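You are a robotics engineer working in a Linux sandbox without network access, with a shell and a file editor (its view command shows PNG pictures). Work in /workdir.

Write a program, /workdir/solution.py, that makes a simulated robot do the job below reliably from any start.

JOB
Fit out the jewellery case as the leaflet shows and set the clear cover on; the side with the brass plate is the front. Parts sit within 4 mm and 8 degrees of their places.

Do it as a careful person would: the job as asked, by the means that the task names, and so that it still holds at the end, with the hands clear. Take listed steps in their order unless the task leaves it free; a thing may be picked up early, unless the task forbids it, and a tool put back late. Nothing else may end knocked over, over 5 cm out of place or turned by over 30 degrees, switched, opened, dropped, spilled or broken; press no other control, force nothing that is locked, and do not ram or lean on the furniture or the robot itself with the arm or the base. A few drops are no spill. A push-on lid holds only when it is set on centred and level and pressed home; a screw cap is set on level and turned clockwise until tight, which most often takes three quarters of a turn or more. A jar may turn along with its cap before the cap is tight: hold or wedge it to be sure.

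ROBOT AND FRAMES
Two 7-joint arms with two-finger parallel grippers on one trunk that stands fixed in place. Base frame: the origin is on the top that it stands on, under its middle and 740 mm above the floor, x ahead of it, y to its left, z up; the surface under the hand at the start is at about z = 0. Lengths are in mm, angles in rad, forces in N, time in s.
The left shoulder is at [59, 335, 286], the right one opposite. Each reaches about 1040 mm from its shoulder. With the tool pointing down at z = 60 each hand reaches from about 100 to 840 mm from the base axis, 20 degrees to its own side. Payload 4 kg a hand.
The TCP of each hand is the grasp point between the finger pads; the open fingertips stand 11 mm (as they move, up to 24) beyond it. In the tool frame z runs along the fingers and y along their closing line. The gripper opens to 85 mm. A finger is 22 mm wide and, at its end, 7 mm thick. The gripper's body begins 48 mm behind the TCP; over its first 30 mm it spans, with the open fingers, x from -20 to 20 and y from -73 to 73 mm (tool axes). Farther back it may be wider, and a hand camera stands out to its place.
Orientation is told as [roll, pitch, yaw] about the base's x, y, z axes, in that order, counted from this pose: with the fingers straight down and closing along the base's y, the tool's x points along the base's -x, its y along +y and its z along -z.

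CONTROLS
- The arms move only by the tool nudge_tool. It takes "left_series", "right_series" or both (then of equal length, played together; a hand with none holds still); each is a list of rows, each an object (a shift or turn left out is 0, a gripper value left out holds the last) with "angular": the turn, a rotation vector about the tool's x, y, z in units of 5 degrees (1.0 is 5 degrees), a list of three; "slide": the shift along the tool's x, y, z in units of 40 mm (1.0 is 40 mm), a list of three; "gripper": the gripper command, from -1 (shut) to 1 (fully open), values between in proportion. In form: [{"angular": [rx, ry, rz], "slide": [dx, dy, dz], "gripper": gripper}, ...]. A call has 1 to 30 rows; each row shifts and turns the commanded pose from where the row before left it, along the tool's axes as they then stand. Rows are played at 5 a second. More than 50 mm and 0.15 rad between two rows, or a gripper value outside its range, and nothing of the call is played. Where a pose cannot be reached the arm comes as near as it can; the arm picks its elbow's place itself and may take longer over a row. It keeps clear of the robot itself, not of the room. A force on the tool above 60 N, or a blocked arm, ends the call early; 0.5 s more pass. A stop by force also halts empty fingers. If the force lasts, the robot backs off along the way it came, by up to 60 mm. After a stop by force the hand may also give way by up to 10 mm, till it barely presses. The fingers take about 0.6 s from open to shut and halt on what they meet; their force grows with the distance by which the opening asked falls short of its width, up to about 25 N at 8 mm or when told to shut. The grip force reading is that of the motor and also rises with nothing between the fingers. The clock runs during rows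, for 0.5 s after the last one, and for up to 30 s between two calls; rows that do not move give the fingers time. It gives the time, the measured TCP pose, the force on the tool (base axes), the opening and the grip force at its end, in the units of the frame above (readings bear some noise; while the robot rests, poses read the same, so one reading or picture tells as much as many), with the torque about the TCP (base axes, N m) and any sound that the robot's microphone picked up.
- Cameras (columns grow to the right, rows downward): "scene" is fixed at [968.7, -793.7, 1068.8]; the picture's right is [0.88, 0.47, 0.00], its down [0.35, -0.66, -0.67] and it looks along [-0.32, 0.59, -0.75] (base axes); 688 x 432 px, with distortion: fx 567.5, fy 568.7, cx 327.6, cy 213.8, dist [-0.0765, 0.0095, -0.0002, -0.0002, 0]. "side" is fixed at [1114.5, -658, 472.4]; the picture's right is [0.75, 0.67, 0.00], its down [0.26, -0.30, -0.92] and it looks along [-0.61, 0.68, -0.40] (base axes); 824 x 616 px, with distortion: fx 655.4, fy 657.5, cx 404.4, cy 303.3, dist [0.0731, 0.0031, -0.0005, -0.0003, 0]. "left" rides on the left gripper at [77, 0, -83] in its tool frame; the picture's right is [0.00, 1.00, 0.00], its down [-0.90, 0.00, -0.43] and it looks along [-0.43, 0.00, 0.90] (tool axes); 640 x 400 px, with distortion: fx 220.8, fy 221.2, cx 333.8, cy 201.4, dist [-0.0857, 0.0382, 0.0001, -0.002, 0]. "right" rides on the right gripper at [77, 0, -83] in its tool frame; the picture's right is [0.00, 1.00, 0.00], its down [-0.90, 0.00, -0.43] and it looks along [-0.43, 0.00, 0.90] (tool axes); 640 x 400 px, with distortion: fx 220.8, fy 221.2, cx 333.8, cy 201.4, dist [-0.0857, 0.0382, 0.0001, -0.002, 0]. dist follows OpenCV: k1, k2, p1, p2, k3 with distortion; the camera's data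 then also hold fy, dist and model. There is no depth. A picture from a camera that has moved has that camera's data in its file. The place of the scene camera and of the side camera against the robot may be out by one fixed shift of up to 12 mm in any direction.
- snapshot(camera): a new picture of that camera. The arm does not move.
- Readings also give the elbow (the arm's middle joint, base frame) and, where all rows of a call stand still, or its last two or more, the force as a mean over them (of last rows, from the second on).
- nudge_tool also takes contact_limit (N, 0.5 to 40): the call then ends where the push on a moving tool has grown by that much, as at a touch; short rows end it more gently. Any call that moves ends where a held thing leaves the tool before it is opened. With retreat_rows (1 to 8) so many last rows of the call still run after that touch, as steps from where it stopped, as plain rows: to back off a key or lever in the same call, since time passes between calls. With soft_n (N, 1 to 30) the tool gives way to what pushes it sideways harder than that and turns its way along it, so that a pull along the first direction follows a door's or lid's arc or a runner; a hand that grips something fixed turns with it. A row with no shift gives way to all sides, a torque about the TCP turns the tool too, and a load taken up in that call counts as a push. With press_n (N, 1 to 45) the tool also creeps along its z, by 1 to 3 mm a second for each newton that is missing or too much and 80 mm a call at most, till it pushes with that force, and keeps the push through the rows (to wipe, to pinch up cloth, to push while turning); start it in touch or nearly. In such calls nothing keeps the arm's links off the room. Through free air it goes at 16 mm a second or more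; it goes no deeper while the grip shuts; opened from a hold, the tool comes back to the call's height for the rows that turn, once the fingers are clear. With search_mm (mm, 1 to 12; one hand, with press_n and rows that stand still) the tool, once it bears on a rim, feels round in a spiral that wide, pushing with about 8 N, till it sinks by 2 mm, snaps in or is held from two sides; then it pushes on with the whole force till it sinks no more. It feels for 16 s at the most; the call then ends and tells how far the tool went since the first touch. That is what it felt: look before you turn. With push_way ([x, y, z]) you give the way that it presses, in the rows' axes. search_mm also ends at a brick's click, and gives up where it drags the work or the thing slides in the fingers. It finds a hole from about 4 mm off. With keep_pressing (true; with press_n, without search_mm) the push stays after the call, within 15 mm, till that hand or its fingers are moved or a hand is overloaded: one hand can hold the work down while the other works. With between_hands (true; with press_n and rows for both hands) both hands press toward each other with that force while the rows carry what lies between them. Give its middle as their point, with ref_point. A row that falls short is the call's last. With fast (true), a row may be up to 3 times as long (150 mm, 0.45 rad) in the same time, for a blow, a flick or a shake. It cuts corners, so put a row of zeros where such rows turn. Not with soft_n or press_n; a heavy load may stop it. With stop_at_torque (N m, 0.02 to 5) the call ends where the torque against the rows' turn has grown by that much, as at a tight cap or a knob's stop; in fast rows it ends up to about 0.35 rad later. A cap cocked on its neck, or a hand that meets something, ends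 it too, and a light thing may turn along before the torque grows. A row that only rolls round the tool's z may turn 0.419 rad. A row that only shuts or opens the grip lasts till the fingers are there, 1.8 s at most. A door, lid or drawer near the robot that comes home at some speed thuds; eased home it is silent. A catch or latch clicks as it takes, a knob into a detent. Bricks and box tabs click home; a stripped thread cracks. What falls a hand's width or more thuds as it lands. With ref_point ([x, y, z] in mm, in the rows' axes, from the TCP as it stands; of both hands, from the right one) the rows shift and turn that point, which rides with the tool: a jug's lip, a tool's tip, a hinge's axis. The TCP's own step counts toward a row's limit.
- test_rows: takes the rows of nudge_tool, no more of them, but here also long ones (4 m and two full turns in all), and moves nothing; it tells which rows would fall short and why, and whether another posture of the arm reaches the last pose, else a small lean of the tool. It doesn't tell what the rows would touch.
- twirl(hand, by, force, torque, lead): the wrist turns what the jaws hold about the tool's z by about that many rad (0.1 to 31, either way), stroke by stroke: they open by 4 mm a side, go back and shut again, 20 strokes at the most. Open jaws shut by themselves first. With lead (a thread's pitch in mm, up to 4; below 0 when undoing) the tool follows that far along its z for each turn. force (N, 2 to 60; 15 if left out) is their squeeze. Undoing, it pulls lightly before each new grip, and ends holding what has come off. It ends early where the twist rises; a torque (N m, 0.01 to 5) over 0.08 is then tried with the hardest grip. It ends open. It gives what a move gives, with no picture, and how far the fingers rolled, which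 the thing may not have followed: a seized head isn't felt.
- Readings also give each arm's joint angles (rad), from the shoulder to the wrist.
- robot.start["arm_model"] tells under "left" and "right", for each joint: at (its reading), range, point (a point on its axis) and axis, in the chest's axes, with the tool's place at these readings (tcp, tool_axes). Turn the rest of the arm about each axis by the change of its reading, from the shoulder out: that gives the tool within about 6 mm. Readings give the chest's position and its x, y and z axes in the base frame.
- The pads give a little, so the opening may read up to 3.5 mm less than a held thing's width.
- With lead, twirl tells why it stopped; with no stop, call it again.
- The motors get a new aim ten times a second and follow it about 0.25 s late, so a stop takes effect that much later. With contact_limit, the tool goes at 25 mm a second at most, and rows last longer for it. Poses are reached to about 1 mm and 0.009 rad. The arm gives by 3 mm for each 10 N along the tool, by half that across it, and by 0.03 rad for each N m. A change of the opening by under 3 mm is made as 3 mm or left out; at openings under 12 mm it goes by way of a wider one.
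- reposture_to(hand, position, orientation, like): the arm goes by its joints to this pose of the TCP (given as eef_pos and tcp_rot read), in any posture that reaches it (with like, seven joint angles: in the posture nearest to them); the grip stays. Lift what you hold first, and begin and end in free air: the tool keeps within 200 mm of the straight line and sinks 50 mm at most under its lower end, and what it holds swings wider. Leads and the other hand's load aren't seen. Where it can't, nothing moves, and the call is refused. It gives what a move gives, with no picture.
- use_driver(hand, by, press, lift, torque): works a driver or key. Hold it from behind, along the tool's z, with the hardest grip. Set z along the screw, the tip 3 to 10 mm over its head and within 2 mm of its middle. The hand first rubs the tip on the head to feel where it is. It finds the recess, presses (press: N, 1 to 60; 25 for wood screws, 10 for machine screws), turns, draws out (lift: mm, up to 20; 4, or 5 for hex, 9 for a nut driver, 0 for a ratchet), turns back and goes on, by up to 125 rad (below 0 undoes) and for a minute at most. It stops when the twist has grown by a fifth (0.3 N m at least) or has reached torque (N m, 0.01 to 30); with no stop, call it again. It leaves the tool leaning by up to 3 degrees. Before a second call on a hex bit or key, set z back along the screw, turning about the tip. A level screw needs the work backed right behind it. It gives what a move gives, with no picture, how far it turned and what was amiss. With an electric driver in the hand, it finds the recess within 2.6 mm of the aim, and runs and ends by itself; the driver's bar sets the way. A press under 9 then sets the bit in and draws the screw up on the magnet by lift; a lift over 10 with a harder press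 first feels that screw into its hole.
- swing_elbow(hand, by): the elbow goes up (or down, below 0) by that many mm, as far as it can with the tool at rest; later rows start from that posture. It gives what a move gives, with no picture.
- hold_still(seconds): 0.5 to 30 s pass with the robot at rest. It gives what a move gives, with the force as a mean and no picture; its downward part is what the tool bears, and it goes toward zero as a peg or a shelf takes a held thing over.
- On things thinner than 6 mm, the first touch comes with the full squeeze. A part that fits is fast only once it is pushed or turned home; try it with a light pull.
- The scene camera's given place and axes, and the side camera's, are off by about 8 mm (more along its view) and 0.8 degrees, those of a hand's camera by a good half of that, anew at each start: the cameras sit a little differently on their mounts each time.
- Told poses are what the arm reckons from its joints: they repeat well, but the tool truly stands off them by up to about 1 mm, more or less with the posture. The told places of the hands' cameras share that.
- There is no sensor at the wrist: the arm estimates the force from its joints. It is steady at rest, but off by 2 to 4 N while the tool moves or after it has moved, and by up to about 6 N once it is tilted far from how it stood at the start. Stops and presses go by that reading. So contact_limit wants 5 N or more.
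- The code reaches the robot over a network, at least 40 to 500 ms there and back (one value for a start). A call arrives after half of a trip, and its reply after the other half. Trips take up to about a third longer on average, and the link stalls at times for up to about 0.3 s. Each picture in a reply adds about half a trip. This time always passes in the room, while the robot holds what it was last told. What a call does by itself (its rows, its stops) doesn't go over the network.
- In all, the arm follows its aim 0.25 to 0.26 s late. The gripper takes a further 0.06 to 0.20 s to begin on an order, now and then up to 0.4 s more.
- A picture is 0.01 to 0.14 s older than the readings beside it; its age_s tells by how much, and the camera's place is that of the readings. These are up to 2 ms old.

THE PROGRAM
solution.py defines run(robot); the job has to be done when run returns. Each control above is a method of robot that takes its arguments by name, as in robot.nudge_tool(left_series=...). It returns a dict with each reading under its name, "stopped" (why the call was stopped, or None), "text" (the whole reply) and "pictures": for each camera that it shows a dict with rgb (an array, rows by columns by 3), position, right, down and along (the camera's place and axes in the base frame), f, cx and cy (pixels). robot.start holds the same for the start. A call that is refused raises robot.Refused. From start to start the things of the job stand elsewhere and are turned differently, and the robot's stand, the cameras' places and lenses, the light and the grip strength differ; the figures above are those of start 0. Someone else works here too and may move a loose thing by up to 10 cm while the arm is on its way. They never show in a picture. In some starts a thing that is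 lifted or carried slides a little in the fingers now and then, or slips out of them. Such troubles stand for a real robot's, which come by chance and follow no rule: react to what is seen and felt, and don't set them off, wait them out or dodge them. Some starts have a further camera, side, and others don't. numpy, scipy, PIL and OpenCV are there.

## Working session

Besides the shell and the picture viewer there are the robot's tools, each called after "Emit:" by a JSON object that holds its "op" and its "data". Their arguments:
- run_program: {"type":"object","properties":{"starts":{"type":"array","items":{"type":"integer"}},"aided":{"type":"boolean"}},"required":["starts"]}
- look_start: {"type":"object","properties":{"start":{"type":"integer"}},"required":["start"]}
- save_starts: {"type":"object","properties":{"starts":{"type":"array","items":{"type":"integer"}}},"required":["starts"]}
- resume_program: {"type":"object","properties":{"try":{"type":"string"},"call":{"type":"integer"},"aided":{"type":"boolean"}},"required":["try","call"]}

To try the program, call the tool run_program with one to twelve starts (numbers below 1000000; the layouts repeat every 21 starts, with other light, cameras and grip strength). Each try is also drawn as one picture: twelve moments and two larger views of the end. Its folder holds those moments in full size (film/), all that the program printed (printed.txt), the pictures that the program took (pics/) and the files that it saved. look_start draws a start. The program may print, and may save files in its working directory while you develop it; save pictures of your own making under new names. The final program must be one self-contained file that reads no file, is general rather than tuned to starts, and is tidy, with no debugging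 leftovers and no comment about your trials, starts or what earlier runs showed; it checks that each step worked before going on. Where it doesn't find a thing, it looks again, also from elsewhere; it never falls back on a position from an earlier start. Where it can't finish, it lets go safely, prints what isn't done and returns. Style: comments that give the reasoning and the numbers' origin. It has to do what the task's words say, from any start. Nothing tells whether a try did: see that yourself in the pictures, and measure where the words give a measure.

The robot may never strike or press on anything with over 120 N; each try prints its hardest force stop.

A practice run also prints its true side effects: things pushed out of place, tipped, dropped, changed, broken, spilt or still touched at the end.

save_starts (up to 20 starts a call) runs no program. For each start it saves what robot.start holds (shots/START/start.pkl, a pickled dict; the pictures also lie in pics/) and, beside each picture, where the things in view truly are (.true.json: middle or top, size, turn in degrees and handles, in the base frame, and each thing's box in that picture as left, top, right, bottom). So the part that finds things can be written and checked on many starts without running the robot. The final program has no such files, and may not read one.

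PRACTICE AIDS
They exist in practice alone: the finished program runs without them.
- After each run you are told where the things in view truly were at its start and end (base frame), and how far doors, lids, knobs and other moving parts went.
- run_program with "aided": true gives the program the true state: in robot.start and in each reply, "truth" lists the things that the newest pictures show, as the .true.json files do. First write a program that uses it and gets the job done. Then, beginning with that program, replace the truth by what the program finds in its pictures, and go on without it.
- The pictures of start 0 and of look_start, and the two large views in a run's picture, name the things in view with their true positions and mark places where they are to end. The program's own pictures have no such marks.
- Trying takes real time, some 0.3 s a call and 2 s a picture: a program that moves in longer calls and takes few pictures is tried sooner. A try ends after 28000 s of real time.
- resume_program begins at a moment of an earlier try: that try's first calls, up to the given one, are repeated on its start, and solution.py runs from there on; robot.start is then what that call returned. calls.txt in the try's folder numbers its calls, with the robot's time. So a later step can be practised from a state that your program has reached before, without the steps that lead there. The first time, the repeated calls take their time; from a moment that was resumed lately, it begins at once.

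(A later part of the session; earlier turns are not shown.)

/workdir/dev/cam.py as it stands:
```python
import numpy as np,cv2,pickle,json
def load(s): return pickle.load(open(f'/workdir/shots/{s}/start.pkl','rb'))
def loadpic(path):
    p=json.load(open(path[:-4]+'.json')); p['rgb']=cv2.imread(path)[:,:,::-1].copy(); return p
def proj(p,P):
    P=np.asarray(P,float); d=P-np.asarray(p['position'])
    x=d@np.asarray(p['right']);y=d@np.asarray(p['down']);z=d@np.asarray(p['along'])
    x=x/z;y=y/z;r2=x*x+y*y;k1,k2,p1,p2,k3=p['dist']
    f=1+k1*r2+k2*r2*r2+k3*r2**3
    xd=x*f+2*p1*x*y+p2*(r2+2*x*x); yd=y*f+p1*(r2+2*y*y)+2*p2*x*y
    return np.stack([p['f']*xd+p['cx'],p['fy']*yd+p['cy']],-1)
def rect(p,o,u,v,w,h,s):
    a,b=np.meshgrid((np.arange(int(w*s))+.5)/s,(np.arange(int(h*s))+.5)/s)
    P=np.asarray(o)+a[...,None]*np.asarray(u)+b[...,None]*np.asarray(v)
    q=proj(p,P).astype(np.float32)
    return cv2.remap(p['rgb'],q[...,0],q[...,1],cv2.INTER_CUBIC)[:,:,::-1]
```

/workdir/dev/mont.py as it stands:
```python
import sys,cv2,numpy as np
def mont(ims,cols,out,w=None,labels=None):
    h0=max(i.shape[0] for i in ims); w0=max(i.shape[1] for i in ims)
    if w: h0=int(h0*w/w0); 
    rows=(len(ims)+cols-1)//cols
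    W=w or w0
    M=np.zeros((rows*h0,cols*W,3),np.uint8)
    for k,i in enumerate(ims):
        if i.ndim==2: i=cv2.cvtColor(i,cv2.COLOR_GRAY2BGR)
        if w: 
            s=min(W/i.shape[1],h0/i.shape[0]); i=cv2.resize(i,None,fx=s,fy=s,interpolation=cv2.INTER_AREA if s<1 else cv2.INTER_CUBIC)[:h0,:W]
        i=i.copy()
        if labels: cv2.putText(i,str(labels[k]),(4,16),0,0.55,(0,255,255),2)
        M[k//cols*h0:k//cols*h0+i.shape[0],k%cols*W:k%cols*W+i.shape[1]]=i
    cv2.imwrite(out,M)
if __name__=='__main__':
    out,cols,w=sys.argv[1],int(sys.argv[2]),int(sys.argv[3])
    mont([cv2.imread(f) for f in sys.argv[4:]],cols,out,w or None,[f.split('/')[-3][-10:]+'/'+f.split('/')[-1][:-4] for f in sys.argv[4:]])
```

```bash
cd /workdir; head -52 runs/006_start21/printed.txt | cut -c1-220
```

```text
left t 3.7 at [520.5  99.9 149.3] err [ 0.5 -0.1 -0.7] [ 0.0017  0.001  -0.0034] F [-0.9, 2.2, -0.2] gap 85.2 0.0 q [0.321, 0.649, -0.232, 1.491, 0.164, 1.023, 0.456] None []
rz0.7 [519.8  99.9 149.9] [1.000e-01 0.000e+00 1.194e+02] d tool [-0.3  0.6 -0.6] [-0.1  0.1  0.4]
rz0.7 [519.8  99.9 149.7] [1.000e-01 0.000e+00 1.189e+02] d tool [-0.  -0.   0.2] [ 0.  -0.   0.5]
rz0.7 [519.8  99.9 149.7] [1.00e-01 0.00e+00 1.18e+02] d tool [0. 0. 0.] [ 0.  -0.   0.9]
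rz0.7 [519.8  99.8 149.7] [1.000e-01 0.000e+00 1.172e+02] d tool [0.1 0.  0. ] [ 0.1 -0.   0.7]
rz0.7 [519.8  99.8 149.6] [1.000e-01 0.000e+00 1.166e+02] d tool [ 0.  -0.   0.1] [-0.1 -0.   0.6]
rz-0.7 [519.6  99.6 149.5] [1.000e-01 0.000e+00 1.172e+02] d tool [0.1 0.3 0.1] [ 0.   0.  -0.6]
rz-0.7 [519.6  99.6 149.5] [1.000e-01 0.000e+00 1.177e+02] d tool [0. 0. 0.] [ 0.   0.  -0.5]
rz-0.7 [519.6  99.6 149.5] [1.000e-01 0.000e+00 1.185e+02] d tool [0. 0. 0.] [-0.   0.  -0.8]
rz-0.7 [519.6  99.8 149.4] [1.000e-01 0.000e+00 1.194e+02] d tool [-0.2 -0.1  0.1] [ 0.   0.  -0.9]
rz-0.7 [519.6  99.7 149.4] [1.000e-01 0.000e+00 1.199e+02] d tool [0.1 0.  0. ] [ 0.   0.  -0.5]
rz1.3 [519.8  99.9 149.6] [1.000e-01 0.000e+00 1.189e+02] d tool [-0.1 -0.3 -0.2] [ 0. -0.  1.]
rz-1.1 [519.5 100.  149. ] [ 1.000e-01 -1.000e-01  1.199e+02] d tool [-0.2  0.2  0.6] [-0.  -0.1 -1. ]
rz1.3 [520.7 100.4 149.5] [1.000e-01 0.000e+00 1.186e+02] d tool [ 0.3 -1.2 -0.5] [0.  0.1 1.3]
rz-1.1 [520.  100.2 149.5] [1.000e-01 0.000e+00 1.197e+02] d tool [-0.2  0.7  0. ] [-0.   0.  -1.1]
rz1.3 [520.2 100.3 149.8] [  0.    0.  118.3] d tool [ 0.  -0.2 -0.3] [ 0.1 -0.   1.4]
rz-1.1 [520.  100.  149.5] [1.000e-01 0.000e+00 1.193e+02] d tool [0.2 0.3 0.3] [-0.1  0.  -1. ]
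rz3.2 [520.4 100.6 149.8] [  0.    0.  116.1] d tool [-0.3 -0.6 -0.3] [ 0.1 -0.   3.2]
rz-3.0 [520.2 100.4 149.6] [1.000e-01 0.000e+00 1.194e+02] d tool [0.1 0.3 0.2] [-0.1  0.  -3.3]
rz3.2 [520.4 100.7 149.8] [  0.    0.  116.2] d tool [-0.2 -0.3 -0.2] [ 0.1 -0.   3.2]
rz-3.0 [520.   99.9 149.6] [1.000e-01 0.000e+00 1.189e+02] d tool [0.5 0.7 0.2] [-0.1  0.  -2.7]
rz3.2 [520.3 100.6 149.4] [  0.    0.  115.8] d tool [-0.5 -0.6  0.2] [ 0.1 -0.   3.1]
rz-3.0 [519.3  99.9 149.3] [  0.    0.  118.9] d tool [0.2 1.2 0.1] [ 0.   0.  -3.1]
y1.3 [518.6  99.4 149.2] [  0.    0.  118.8] d tool [0.1 0.9 0.1] [0.  0.  0.1]
y1.3 [518.   98.9 149.2] [  0.    0.  118.8] d tool [0.1 0.8 0. ] [0. 0. 0.]
y1.3 [517.   98.7 149.3] [  0.    0.  118.8] d tool [-0.3  1.  -0.1] [0. 0. 0.]
y1.3 [516.   97.9 148.9] [  0.    0.  118.8] d tool [0.2 1.3 0.4] [0. 0. 0.]
y-1.3 [516.6  98.3 149.4] [  0.    0.  118.8] d tool [-0.1 -0.7 -0.5] [0. 0. 0.]
y-1.3 [517.6  99.  149.1] [  0.    0.  118.8] d tool [-0.1 -1.2  0.3] [0. 0. 0.]
y-1.3 [518.6  99.5 149.7] [  0.    0.  118.8] d tool [ 0.  -1.1 -0.6] [0. 0. 0.]
y-1.3 [519.7 100.5 149.6] [  0.    0.  118.8] d tool [-0.3 -1.4  0.1] [0. 0. 0.]
y3.3 [516.5  98.4 149.1] [ 0.000e+00 -1.000e-01  1.188e+02] d tool [0.3 3.8 0.5] [ 0.  -0.1  0. ]
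y-3 [519.8 100.4 149.6] [  0.    0.  118.8] d tool [-0.2 -3.9 -0.5] [-0.   0.1 -0. ]
y3.3 [516.4  98.3 150.1] [  0.    0.  118.8] d tool [ 0.2  4.  -0.5] [0. 0. 0.]
y-3 [519.3 100.3 150.2] [  0.    0.  118.8] d tool [-0.4 -3.5 -0.1] [0. 0. 0.]
y3.3 [516.4  98.4 149.9] [ 0.000e+00 -1.000e-01  1.188e+02] d tool [0.3 3.5 0.3] [ 0.  -0.1  0. ]
y-3 [518.8 100.1 149.3] [ 0.000e+00 -1.000e-01  1.188e+02] d tool [-0.3 -2.9  0.6] [0. 0. 0.]
y3.3 [516.4  98.5 149.5] [  0.    0.  118.8] d tool [ 0.2  2.9 -0.2] [-0.   0.1 -0. ]
y-3 [519.2 100.  149.8] [  0.    0.  118.8] d tool [ 0.  -3.2 -0.3] [0. 0. 0.]
rx0.7 [518.8  99.8 149.2] [-8.000e-01 -1.000e-01  1.189e+02] d tool [-0.   0.4  0.6] [ 0.8 -0.1 -0.1]
rx0.7 [518.7  99.6 149.4] [ -1.3  -0.2 118.9] d tool [ 0.1  0.2 -0.2] [ 0.5 -0.1  0. ]
rx0.7 [518.8  99.7 150.2] [ -2.1  -0.2 118.9] d tool [-0.  -0.2 -0.8] [ 0.7  0.1 -0. ]
rx-0.7 [518.9 100.1 149.7] [ -1.6  -0.2 118.9] d tool [-0.3 -0.3  0.5] [-0.5  0.   0. ]
rx-0.7 [518.6  99.8 150. ] [-8.000e-01 -1.000e-01  1.188e+02] d tool [ 0.1  0.4 -0.3] [-0.8  0.1  0.1]
rx-0.7 [518.5  99.5 150.1] [ 0.000e+00 -1.000e-01  1.188e+02] d tool [ 0.2  0.2 -0.1] [-0.8  0.   0.1]
y0.4 [518.6  99.6 150. ] [ 0.000e+00 -1.000e-01  1.188e+02] d tool [-0.  -0.1  0.1] [0. 0. 0.]
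y0.4 [518.6  99.5 150. ] [ 0.000e+00 -1.000e-01  1.188e+02] d tool [ 0.1  0.  -0. ] [0. 0. 0.]
y0.4 [517.8  98.9 149.9] [ 0.000e+00 -1.000e-01  1.188e+02] d tool [0.1 1.  0.1] [0. 0. 0.]
y0.4 [517.9  99.  150. ] [ 0.000e+00 -1.000e-01  1.188e+02] d tool [-0.  -0.1 -0.1] [0. 0. 0.]
y0.4 [517.9  99.  150. ] [ 0.000e+00 -1.000e-01  1.188e+02] d tool [0. 0. 0.] [0. 0. 0.]
y0.4 [516.8  98.5 149.9] [ 0.000e+00 -1.000e-01  1.188e+02] d tool [-0.1  1.2  0.1] [0. 0. 0.]
y0.3 [516.8  98.6 149.9] [ 0.000e+00 -1.000e-01  1.188e+02] d tool [-0.1 -0.   0. ] [0. 0. 0.]
```

```bash
cd /workdir/dev; cat > t1.py <<'E'
from cam import *;from mont import mont
a=np.radians(-176);u=np.array([np.cos(a),np.sin(a),0]);v=np.array([np.sin(a),-np.cos(a),0]);c=np.array([520,-14,38.])
ims=[]
for n in (69,72,86,90):
    p=loadpic(f'../runs/005_start21/pics/{n:03d}_left.png')
    im=rect(p,c-u*125-v*90,u,v,250,180,3.8)
    ims.append((255*(im/255.)**0.55).astype(np.uint8))
mont(ims,2,'../v/a.png')
E
python3 t1.py; cd ..;  python3 dev/mont.py v/b.png 3 0 runs/005_start21/pics/{090,105,112,115,122,126}_left.png
```

```text
(no output)
```

View /workdir/v/a.png

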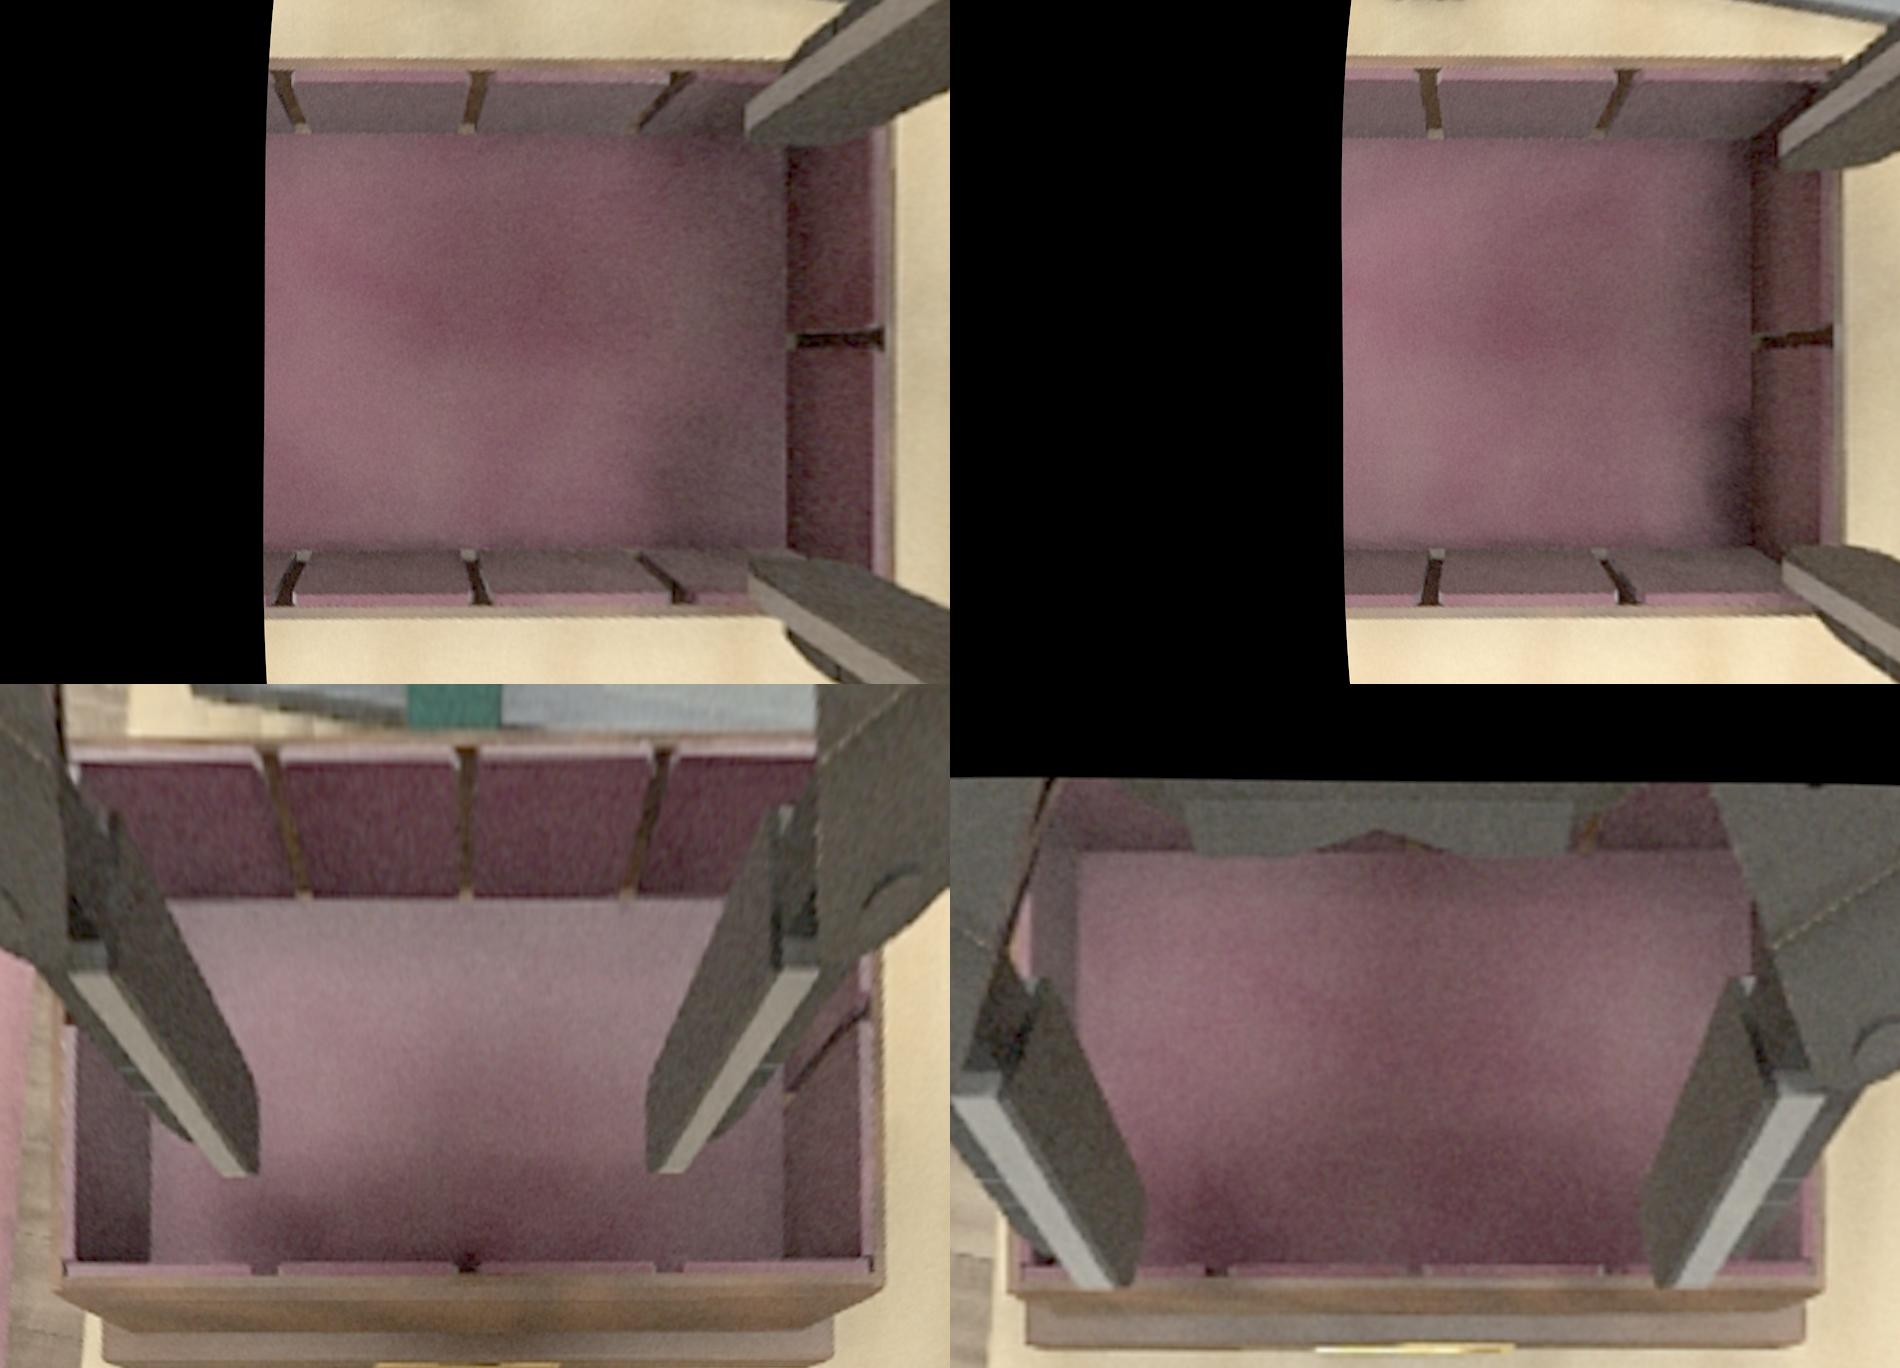

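View /workdir/v/b.png

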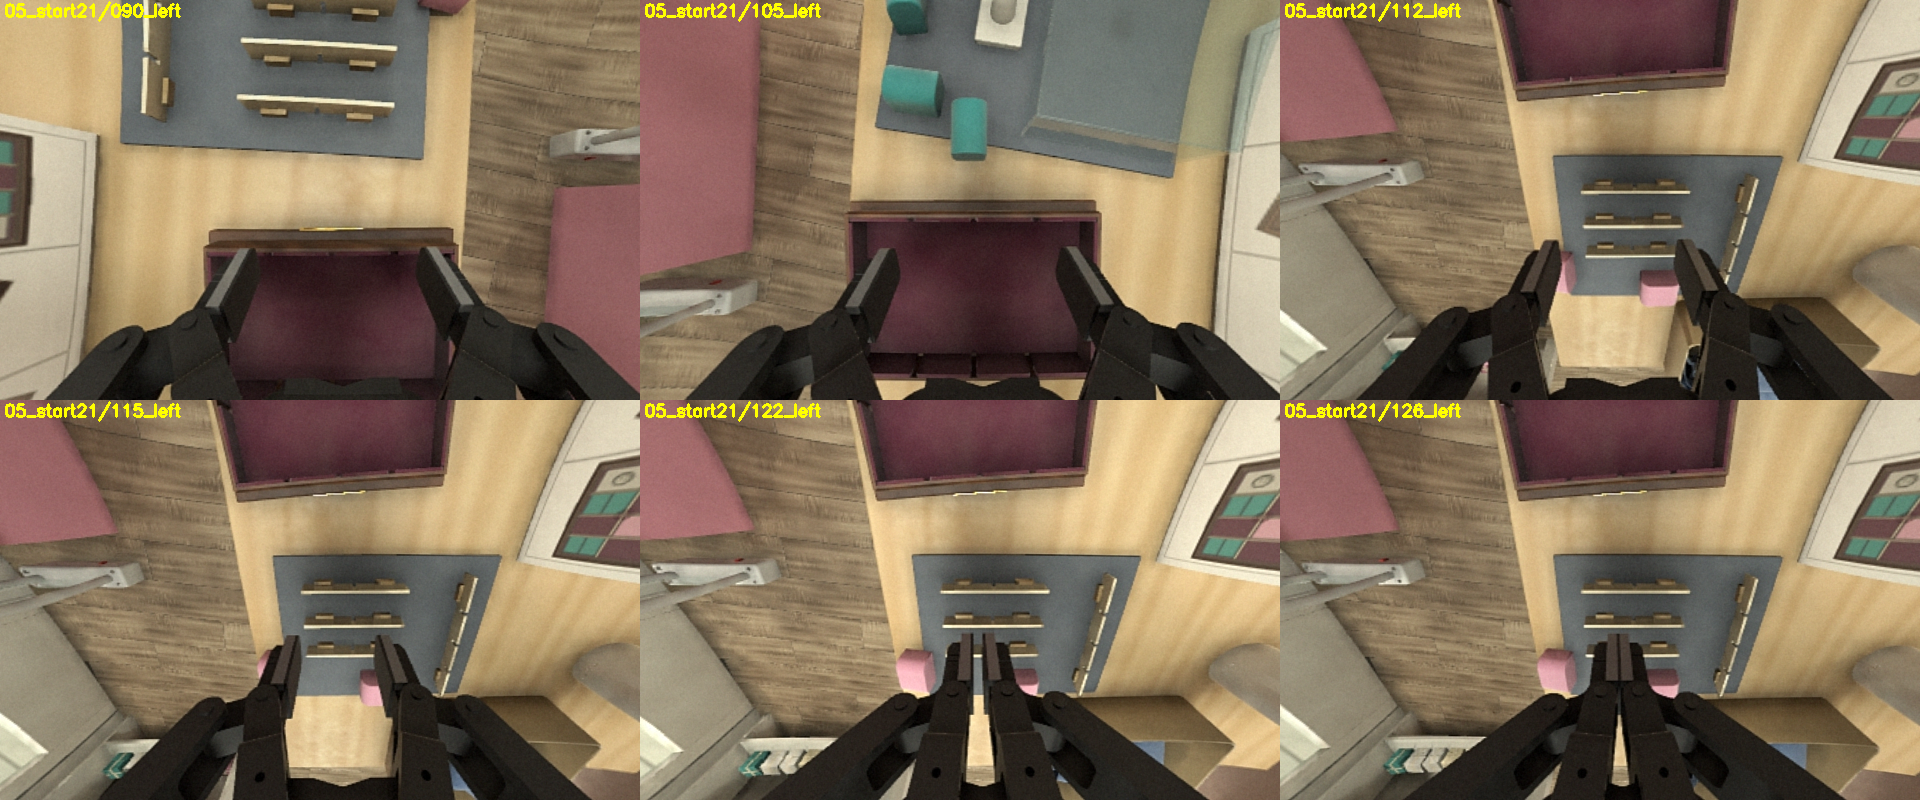

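```bash
cd /workdir/dev; cat > fit0.py <<'E'
# dev: measuring tool. wire models with free dimensions, multi-view, camera mount error
from cam import *
from scipy.spatial.transform import Rotation as Ro
from scipy.optimize import least_squares
def cal(p,d):
    R=np.stack([p['right'],p['down'],p['along']],1).astype(float)
    u,_,vt=np.linalg.svd(R);R=u@vt
    q=dict(p);q['position']=np.array(p['position'])+R@d[3:6];R=R@Ro.from_rotvec(d[:3]).as_matrix()
    q['right'],q['down'],q['along']=R.T
    if len(d)>6: q['f']=p['f']*(1+d[6]);q['fy']=p['fy']*(1+d[6])
    return q
def boxhit(boxes,o,P,eps=0.3):
    d=P-o;L=np.linalg.norm(d,axis=1);hit=np.zeros(len(P),bool)
    for lo,hi in boxes:
        with np.errstate(all='ignore'):
            t1=(np.array(lo)+0.05-o)/d;t2=(np.array(hi)-0.05-o)/d
        tn=np.minimum(t1,t2).max(1);tf=np.maximum(t1,t2).min(1)
        hit|=(tn<tf)&(tn<1-eps/L)&(tf>0)
    return hit
def fingermask():
    m=np.zeros((400,640),np.uint8)
    pts=np.array([(0,400),(0,375),(110,315),(180,300),(205,255),(232,236),(262,240),(262,285),(225,345),(235,370),(425,370),(440,345),(405,285),(405,240),(440,236),(465,260),(490,300),(550,315),(640,365),(640,400)])
    cv2.fillPoly(m,[pts],1);return m
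FM=fingermask()
def profile(p,q,n,L):
    img=p.setdefault('fl',p['rgb'].astype(np.float32))
    s=np.arange(-L-1,L+1.01,.25);t=np.stack([-n[:,1],n[:,0]],1);acc=0
    for k in (-2,-1,0,1,2):
        xy=(q[:,None]+s[None,:,None]*n[:,None]+k*t[:,None]).astype(np.float32)
        acc=acc+cv2.remap(img,xy[...,0],xy[...,1],cv2.INTER_CUBIC,borderMode=cv2.BORDER_REPLICATE)
    return s,acc/5
def pick(s,g,L):
    # g: gradient over 1.5px
    k=np.argmax(g*np.exp(-(s/L)**2/2)*(abs(s)<=L-.5),1);k=np.clip(k,2,len(s)-3);i=np.arange(len(g))
    a,b,c=g[i,k-2],g[i,k],g[i,k+2]
    off=np.clip(.5*(a-c)/np.minimum(a-2*b+c,-1e-6),-1,1)*.5
    return s[k]+off,b
E
cat > t2.py <<'E'
from fit0 import *;import sys,glob;from mont import mont
run=sys.argv[1];nums=list(map(int,sys.argv[2:]))
pics=[loadpic(f'../runs/{run}/pics/{n:03d}_left.png') for n in nums]
names='x y yaw z ax ay bx by h cx cy fz lz'.split()
x=np.array([520,-14,-176,0,108,73,105,70,8,102,67,10,38.]+[0]*7)
def segs(x):
    _,_,_,_,ax,ay,bx,by,h,cx,cy,fz,lz=x[:13];S=[]
    for kind,a,b,z in (('sil',117,82,0),('sil',117,82,h),('sil',ax,ay,38),('wl',bx,by,38),('in',cx,cy,lz),('fl',cx,cy,fz)):
        c=np.array([(a,b,z),(-a,b,z),(-a,-b,z),(a,-b,z)])
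        for i in range(4):
            t=np.linspace(.03,.97,50 if i%2==0 else 35)[:,None]
            d=c[(i+1)%4]-c[i];d=d/np.linalg.norm(d)
            for P in c[i]+t*(c[(i+1)%4]-c[i]): S.append((P,d,kind,i))
    return np.array([s[0] for s in S]),np.array([s[1] for s in S]),np.array([s[2] for s in S]),np.array([s[3] for s in S])
def W(x): return Ro.from_euler('z',x[2],degrees=True).as_matrix(),np.array([x[0],x[1],x[3]])
for it,L in enumerate((12,8,5,3,2.5,2,2,2)):
    P,D,K,side=segs(x);R,t=W(x);M=[]
    ax,ay,bx,by,h,cx,cy=x[4:11]
    boxes=[((-117,-82,0),(117,82,h)),((-ax,cy,0),(ax,ay,38)),((-ax,-ay,0),(ax,-cy,38)),((cx,-ay,0),(ax,ay,38)),((-ax,-ay,0),(-cx,ay,38))]
    for p in pics:
        c=cal(p,x[13:]);o=R.T@(c['position']-t);Pw=P@R.T+t
        q=proj(c,Pw);e=proj(c,Pw+D@R.T*.1)-q;e/=np.linalg.norm(e,axis=1)[:,None];n=np.stack([-e[:,1],e[:,0]],1)
        out=np.cross(D,[0,0,1]);pn=np.cross(P-o,D);pn/=np.linalg.norm(pn,axis=1)[:,None]
        ref=np.where((K=='sil')[:,None],P-[0,0,5],out);pn*=np.sign((pn*ref).sum(1))[:,None]
        n*=np.sign(((proj(c,Pw+pn@R.T*.1)-q)*n).sum(1))[:,None]
        ok=~boxhit(boxes,o,P)&(q[:,0]>6)&(q[:,0]<634)&(q[:,1]>6)&(q[:,1]<394)&((Pw-c['position'])@c['along']>20)
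        ok&=FM[np.clip(q[:,1],0,399).astype(int),np.clip(q[:,0],0,639).astype(int)]==0
        sil=~boxhit(boxes,o,o+(P+pn*.5-o)*3)
        ok&=np.where(K=='sil',sil,it>=3)
        gro=np.where(side%2==0,np.abs(np.abs(P[:,0])[:,None]-[0,51.5]).min(1),np.abs(P[:,1]))<6
        ok&=~(gro&(K!='sil'))
        s,f=profile(p,q,n,L);d=np.zeros_like(f);d[:,3:-3]=f[:,6:]-f[:,:-6]
        g=np.where((K=='sil')[:,None],d.mean(2),np.where((K=='wl')[:,None],2*d[...,1]-d[...,2]-d[...,0]*.8,np.linalg.norm(d,axis=2)))
        off,st=pick(s,g,L);ok&=st>np.where(K=='sil',15,4)
        M.append((np.where(ok)[0],(q+off[:,None]*n)[ok],n[ok]))
    free=[0,1,2,13,14,15,16,17,18] if it<2 else ([0,1,2,4,5,8,13,14,15,16,17,18] if it<4 else [0,1,2,4,5,6,7,8,9,10,11,13,14,15,16,17,18,19])
    def res(v):
        y=x.copy();y[free]=v;P=segs(y)[0];R,t=W(y)
        return np.concatenate([((proj(cal(p,y[13:]),P[i]@R.T+t)-q)*n).sum(1) for p,(i,q,n) in zip(pics,M)])
    r=least_squares(res,x[free],loss='soft_l1',f_scale=.3,x_scale='jac',max_nfev=8);x[free]=r.x
    print(L,dict(zip(names,np.round(x,2).tolist())),np.round(x[13:],4),np.median(abs(r.fun)))
k=0
for n,(i,q,_) in zip(nums,M):
    rr=r.fun[k:k+len(i)];k+=len(i)
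    print(n,' '.join(f'{kk}:'+','.join(f'{np.median(rr[(K[i]==kk)&(side[i]==sd)]):.1f}' if ((K[i]==kk)&(side[i]==sd)).sum()>4 else '-' for sd in range(4)) for kk in ('sil','wl','in','fl')))
np.save(f'cal_{run}.npy',x)
E
python3 t2.py 005_start21 62 65 69 72 76 79 83 86 90 94 97 101 105 108 | tail -17 | cut -c1-330
```

```text
 -4.7000e-03] 0.35870812588249223
2 {'x': 519.78, 'y': -13.43, 'yaw': -176.16, 'z': 0.0, 'ax': 106.3, 'ay': 71.28, 'bx': 103.23, 'by': 68.19, 'h': 10.78, 'cx': 100.12, 'cy': 65.1, 'fz': 80.52, 'lz': 38.0} [-5.5000e-03 -1.1000e-03  5.2000e-03 -1.6793e+00 -3.2270e+00  3.0297e+00
 -1.1000e-03] 0.33900924815190225
62 sil:-0.2,0.1,-0.8,-0.2 wl:0.3,-0.2,-0.2,-1.5 in:0.1,-0.0,-0.2,-0.1 fl:0.5,0.8,0.1,0.5
65 sil:-0.1,0.0,0.0,-0.4 wl:-1.1,0.3,-0.5,-1.8 in:-0.2,0.0,-0.0,-0.0 fl:-0.8,-1.0,0.6,-
69 sil:0.4,-,-0.4,0.2 wl:0.6,-,-0.1,-0.1 in:0.2,-,-0.4,-0.1 fl:0.1,-,-0.7,-0.4
72 sil:-0.0,-,0.1,0.3 wl:0.2,-,0.2,0.1 in:-0.2,-,0.0,0.1 fl:0.2,-,-0.2,-0.6
76 sil:0.3,-0.7,0.2,0.0 wl:-1.9,0.4,0.5,-2.0 in:0.2,0.2,0.5,-0.0 fl:0.2,-1.2,-3.1,-
79 sil:0.5,0.3,-0.5,0.3 wl:-1.0,0.1,-0.1,0.1 in:0.6,0.2,0.2,0.0 fl:-0.5,0.1,-0.8,0.0
83 sil:0.6,-1.0,-,0.3 wl:-0.1,-0.3,-,0.5 in:-0.1,-0.4,-,0.2 fl:0.2,-0.1,-,-0.4
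86 sil:-0.1,-0.2,1.0,0.2 wl:1.6,0.0,0.3,0.3 in:0.2,-0.2,0.5,0.1 fl:-,-,-1.6,-0.5
90 sil:-,-,-0.0,-0.0 wl:-,-,-0.5,- in:-,-,-0.1,- fl:-,-,-0.2,-
94 sil:-0.2,0.0,-0.9,0.1 wl:0.3,-0.2,-0.2,-1.6 in:0.2,-0.0,-0.2,0.1 fl:-0.0,1.3,0.5,-0.5
97 sil:-0.1,-0.1,0.6,0.3 wl:0.2,-0.3,-1.7,0.1 in:0.1,-0.2,0.2,0.1 fl:-1.0,0.0,0.7,0.1
101 sil:-,0.1,0.3,-0.2 wl:-,0.1,-0.3,-0.1 in:0.2,-0.2,0.3,-0.4 fl:-,0.6,0.2,-0.7
105 sil:-0.9,-0.2,-,-0.4 wl:-0.6,0.2,-,-0.2 in:-0.3,0.2,-,-0.1 fl:-0.2,0.4,-,0.4
108 sil:-0.1,0.1,0.6,-0.1 wl:0.2,-0.5,-1.4,0.2 in:0.1,0.5,0.4,-0.1 fl:-0.9,-0.4,-0.3,-0.0
```

```bash
cd /workdir/dev; cat > t3.py <<'E'
from fit0 import *;from mont import mont
x=np.load('cal_005_start21.npy');print(np.round(x,3))
R=Ro.from_euler('z',x[2],degrees=True).as_matrix();t=np.array([x[0],x[1],0])
def crop(n,P,w=56,h=40,z=8):
    p=loadpic(f'../runs/005_start21/pics/{n:03d}_left.png');c=cal(p,x[13:])
    q=proj(c,R@P+t);x0,y0=int(q[0]-w/2),int(q[1]-h/2);x0=max(x0,0);y0=max(y0,0)
    im=p['rgb'][y0:y0+h,x0:x0+w,::-1];im=(255*(im/255.)**0.6).astype(np.uint8);im=cv2.resize(im,None,fx=z,fy=z,interpolation=cv2.INTER_CUBIC)
    for (a,b,zz),col in (((117,82,0),(255,0,0)),((117,82,10),(255,255,0)),((106,71,38),(0,255,0)),((103,68,38),(0,0,255)),((100,65,38),(0,255,255)),((100,65,11),(255,255,255))):
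        cs=np.array([(a,b,zz),(-a,b,zz),(-a,-b,zz),(a,-b,zz)])
        for i in range(4):
            for qq in proj(c,(cs[i]+np.linspace(0,1,41)[:,None]*(cs[(i+1)%4]-cs[i]))@R.T+t):
                cv2.circle(im,(int((qq[0]-x0+.5)*z),int((qq[1]-y0+.5)*z)),1,col,-1)
    return im
ims=[crop(86,np.array(P)) for P in ([0,-75,25],[100,-75,25],[0,65,25],[-100,0,25])]+[crop(69,np.array(P)) for P in ([0,-65,28],[0,65,28],[100,0,25],[-51,65,30])]+[crop(62,np.array(P)) for P in ([-100,0,28],[-100,65,28])]+[crop(90,np.array(P)) for P in ([20,-80,10],[105,-75,20])]
mont(ims,4,'../v/a.png')
E
python3 t3.py
```

```text
[ 5.19783e+02 -1.34280e+01 -1.76161e+02  0.00000e+00  1.06302e+02
  7.12820e+01  1.03228e+02  6.81910e+01  1.07830e+01  1.00118e+02
  6.50990e+01  8.05240e+01  3.80000e+01 -6.00000e-03 -1.00000e-03
  5.00000e-03 -1.67900e+00 -3.22700e+00  3.03000e+00 -1.00000e-03]
```

View /workdir/v/a.png

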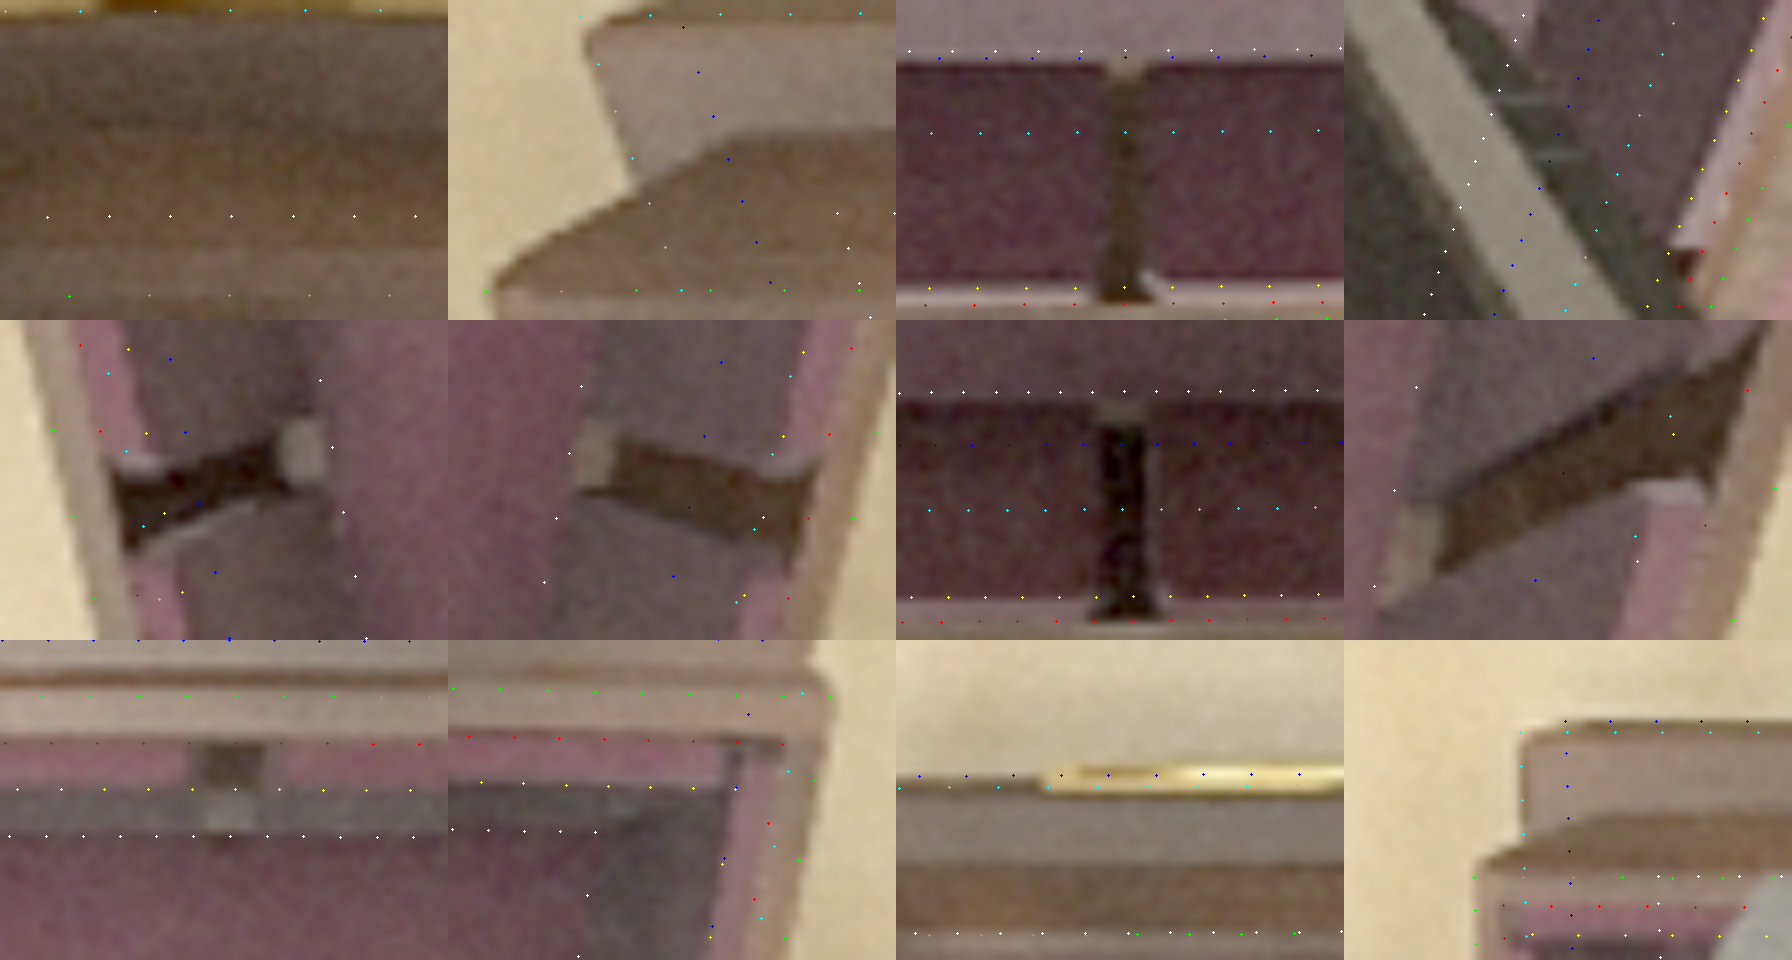

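```bash
cd /workdir/dev; python3 - <<'E'
s=open('t2.py').read()
s=s.replace("x=np.array([520,-14,-176,0,108,73,105,70,8,102,67,10,38.]+[0]*7)","x=np.array([520,-14,-176,0,106,71,103,68,10,100,65,12.5,37.5]+[0]*7+[0]*6*len(pics))\nnp.set_printoptions(suppress=True,linewidth=200)\ndef cc(k,y): return cal(cal(pics[k],y[13:20]),y[20+6*k:26+6*k])")
s=s.replace("for p in pics:\n        c=cal(p,x[13:])","for kk,p in enumerate(pics):\n        c=cc(kk,x)")
s=s.replace("    def res(v):","    if it>=3: free=sorted(set(free+[6,7,9,10,11,12])-{19})+list(range(20,len(x)))\n    def res(v):")
s=s.replace("return np.concatenate([((proj(cal(p,y[13:]),P[i]@R.T+t)-q)*n).sum(1) for p,(i,q,n) in zip(pics,M)])","return np.concatenate([((proj(cc(kk,y),P[i]@R.T+t)-q)*n).sum(1) for kk,(i,q,n) in enumerate(M)]+[(y[20:].reshape(-1,6)/[.003,.003,.003,.7,.7,.7]).ravel()*.3]*3)")
s=s.replace("np.round(x[13:],4)","np.round(x[13:20],4)").replace("max_nfev=8","max_nfev=5")
s=s.replace("print(n,' '","print(n,np.round(x[20:].reshape(-1,6)[nums.index(n)]*[1e3,1e3,1e3,1,1,1],1),' '")
s=s.replace("def segs(x):","import functools\ndef segs(x): return segs_(tuple(x[4:13]))\n@functools.lru_cache(4)\ndef segs_(x):\n    x=(0,0,0,0)+x")
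open('t4.py','w').write(s)
E
time python3 t4.py 005_start21 62 65 69 72 76 79 83 86 90 94 97 101 105 108 | tail -16 | cut -c1-330; python3 t4.py 004_start0 5 9 12 14 17 | tail -6
```

```text
2 {'x': 520.08, 'y': -13.33, 'yaw': -176.17, 'z': 0.0, 'ax': 106.37, 'ay': 71.28, 'bx': 103.28, 'by': 68.18, 'h': 10.73, 'cx': 100.2, 'cy': 65.06, 'fz': 12.3, 'lz': 37.99} [-0.0071 -0.0009  0.0055 -1.6724 -3.5667  2.7704  0.    ] 0.1782375055335706
2 {'x': 520.09, 'y': -13.34, 'yaw': -176.18, 'z': 0.0, 'ax': 106.35, 'ay': 71.27, 'bx': 103.26, 'by': 68.17, 'h': 10.71, 'cx': 100.2, 'cy': 65.06, 'fz': 12.29, 'lz': 37.97} [-0.0072 -0.001   0.0057 -1.6575 -3.5907  2.7866  0.    ] 0.1795380960123315
62 [ 0.4 -0.4 -0.8  0.2 -0.3  0.2] sil:-0.2,0.1,-0.4,0.0 wl:0.2,-0.1,0.2,-1.4 in:0.0,0.1,0.1,0.1 fl:0.0,0.0,-0.0,0.6
65 [ 2.1 -0.2 -0.6 -0.1 -0.   0.1] sil:0.1,-0.2,0.1,-0.0 wl:-0.7,0.1,-0.5,-1.5 in:-0.0,-0.0,-0.0,0.3 fl:0.0,-,-0.0,0.1
69 [ 0.9 -0.  -1.5  0.1  0.  -0. ] sil:0.0,-,-0.0,0.2 wl:0.2,-,0.2,-0.1 in:-0.3,-,-0.1,-0.1 fl:0.0,-,-0.2,0.0
72 [ 0.7 -0.1 -0.5 -0.2  0.1  0.1] sil:0.1,-,0.0,0.2 wl:0.3,-,0.0,-0.1 in:-0.2,-,-0.2,0.0 fl:-0.3,-,-0.1,0.0
76 [ 0.7  2.4  0.8 -0.3 -0.1 -0.1] sil:0.1,-0.9,0.1,0.1 wl:-1.8,0.4,0.0,-2.0 in:0.0,0.2,0.2,0.1 fl:0.1,-0.1,-0.7,0.0
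79 [-0.4  0.6  0.7  0.1  0.2 -0.2] sil:0.2,0.1,-0.3,0.1 wl:-1.3,-0.1,0.0,-0.1 in:0.2,-0.0,0.3,-0.1 fl:-0.1,0.1,-,-0.0
83 [ 0.6  2.1  0.9 -0.4  0.2  0.1] sil:0.5,-0.8,-,0.0 wl:-0.1,-0.0,-,0.3 in:-0.1,-0.0,-,-0.1 fl:-0.3,0.1,-0.0,-0.1
86 [-0.4 -0.5  1.2  0.2 -0.3 -0.2] sil:-0.1,-0.2,0.5,-0.0 wl:1.5,0.0,-0.1,0.1 in:-0.0,-0.1,-0.2,-0.1 fl:0.0,-0.0,-,-0.0
90 [ 1.9  1.  -0.1  0.1  0.4 -0.3] sil:-,-,0.0,-0.1 wl:-,-,-0.3,- in:-,-,0.0,- fl:-,0.1,-,-
94 [ 0.2  0.1 -0.5  0.1 -0.3  0.1] sil:-0.3,0.1,-0.5,0.3 wl:0.2,-0.2,0.1,-1.5 in:0.0,0.1,0.1,0.4 fl:0.1,-0.1,0.2,-0.1
97 [-1.4 -0.1  0.1 -0.2 -0.1 -0. ] sil:-0.0,0.1,0.3,0.1 wl:0.1,-0.1,-1.7,-0.0 in:-0.1,0.0,-0.1,-0.1 fl:-,-0.1,0.2,-0.1
101 [-1.7 -3.4 -0.9  0.3 -0.1  0. ] sil:-,-0.1,0.2,0.0 wl:-,0.2,-0.3,0.2 in:0.0,-0.0,0.1,-0.1 fl:0.0,-0.1,-0.0,0.0
105 [-1.6 -3.1  1.5  0.3  0.4  0.3] sil:-0.2,-0.1,-,-0.0 wl:-0.1,0.2,-,0.1 in:0.3,0.3,-,0.1 fl:-,0.1,-0.1,0.2
108 [-2.3  0.6 -0.2 -0.3  0.  -0.1] sil:-0.0,-0.3,0.2,-0.1 wl:0.1,-0.3,-0.7,0.1 in:-0.0,0.1,-0.0,-0.1 fl:-0.0,0.1,-0.0,-0.1
2 {'x': 520.92, 'y': -13.36, 'yaw': -176.11, 'z': 0.0, 'ax': 106.08, 'ay': 71.29, 'bx': 102.96, 'by': 68.11, 'h': 9.77, 'cx': 99.91, 'cy': 65.0, 'fz': 12.42, 'lz': 37.94} [-0.0061 -0.0007  0.0051  0.9869 -1.8693  5.8726  0.    ] 0.20699428377846912
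5 [ 1.2  1.7  0.6 -0.2  0.1 -0.1] sil:-0.5,0.2,-0.1,- wl:0.1,-0.4,0.1,- in:0.2,0.3,0.1,- fl:0.1,0.1,0.1,0.3
9 [ 1.4 -2.3 -1.   0.4  0.1 -0.1] sil:0.3,-0.2,0.0,0.0 wl:-0.1,1.6,0.1,0.1 in:-0.2,0.1,-0.5,-0.0 fl:-0.2,-0.2,0.1,-0.2
12 [-2.6  1.3  1.4  0.  -0.5  0.3] sil:-0.0,-0.1,0.4,0.1 wl:-0.1,-0.1,-1.8,0.0 in:0.1,0.1,0.2,-0.2 fl:-,-0.2,0.2,-0.0
14 [-1.1 -1.8 -0.9 -0.1  0.1  0.2] sil:-0.0,-0.0,0.3,0.1 wl:0.2,0.0,-0.1,-1.7 in:-0.1,-0.0,-0.2,0.2 fl:0.1,-0.0,-0.2,0.2
17 [ 0.6  0.8 -0.  -0.   0.1 -0.3] sil:-0.1,-,-0.1,-0.3 wl:-0.1,-,0.0,0.2 in:0.3,-,0.1,0.2 fl:0.1,-,-0.0,0.2
real	0m5.908s
user	0m9.036s
sys	0m0.120s
```

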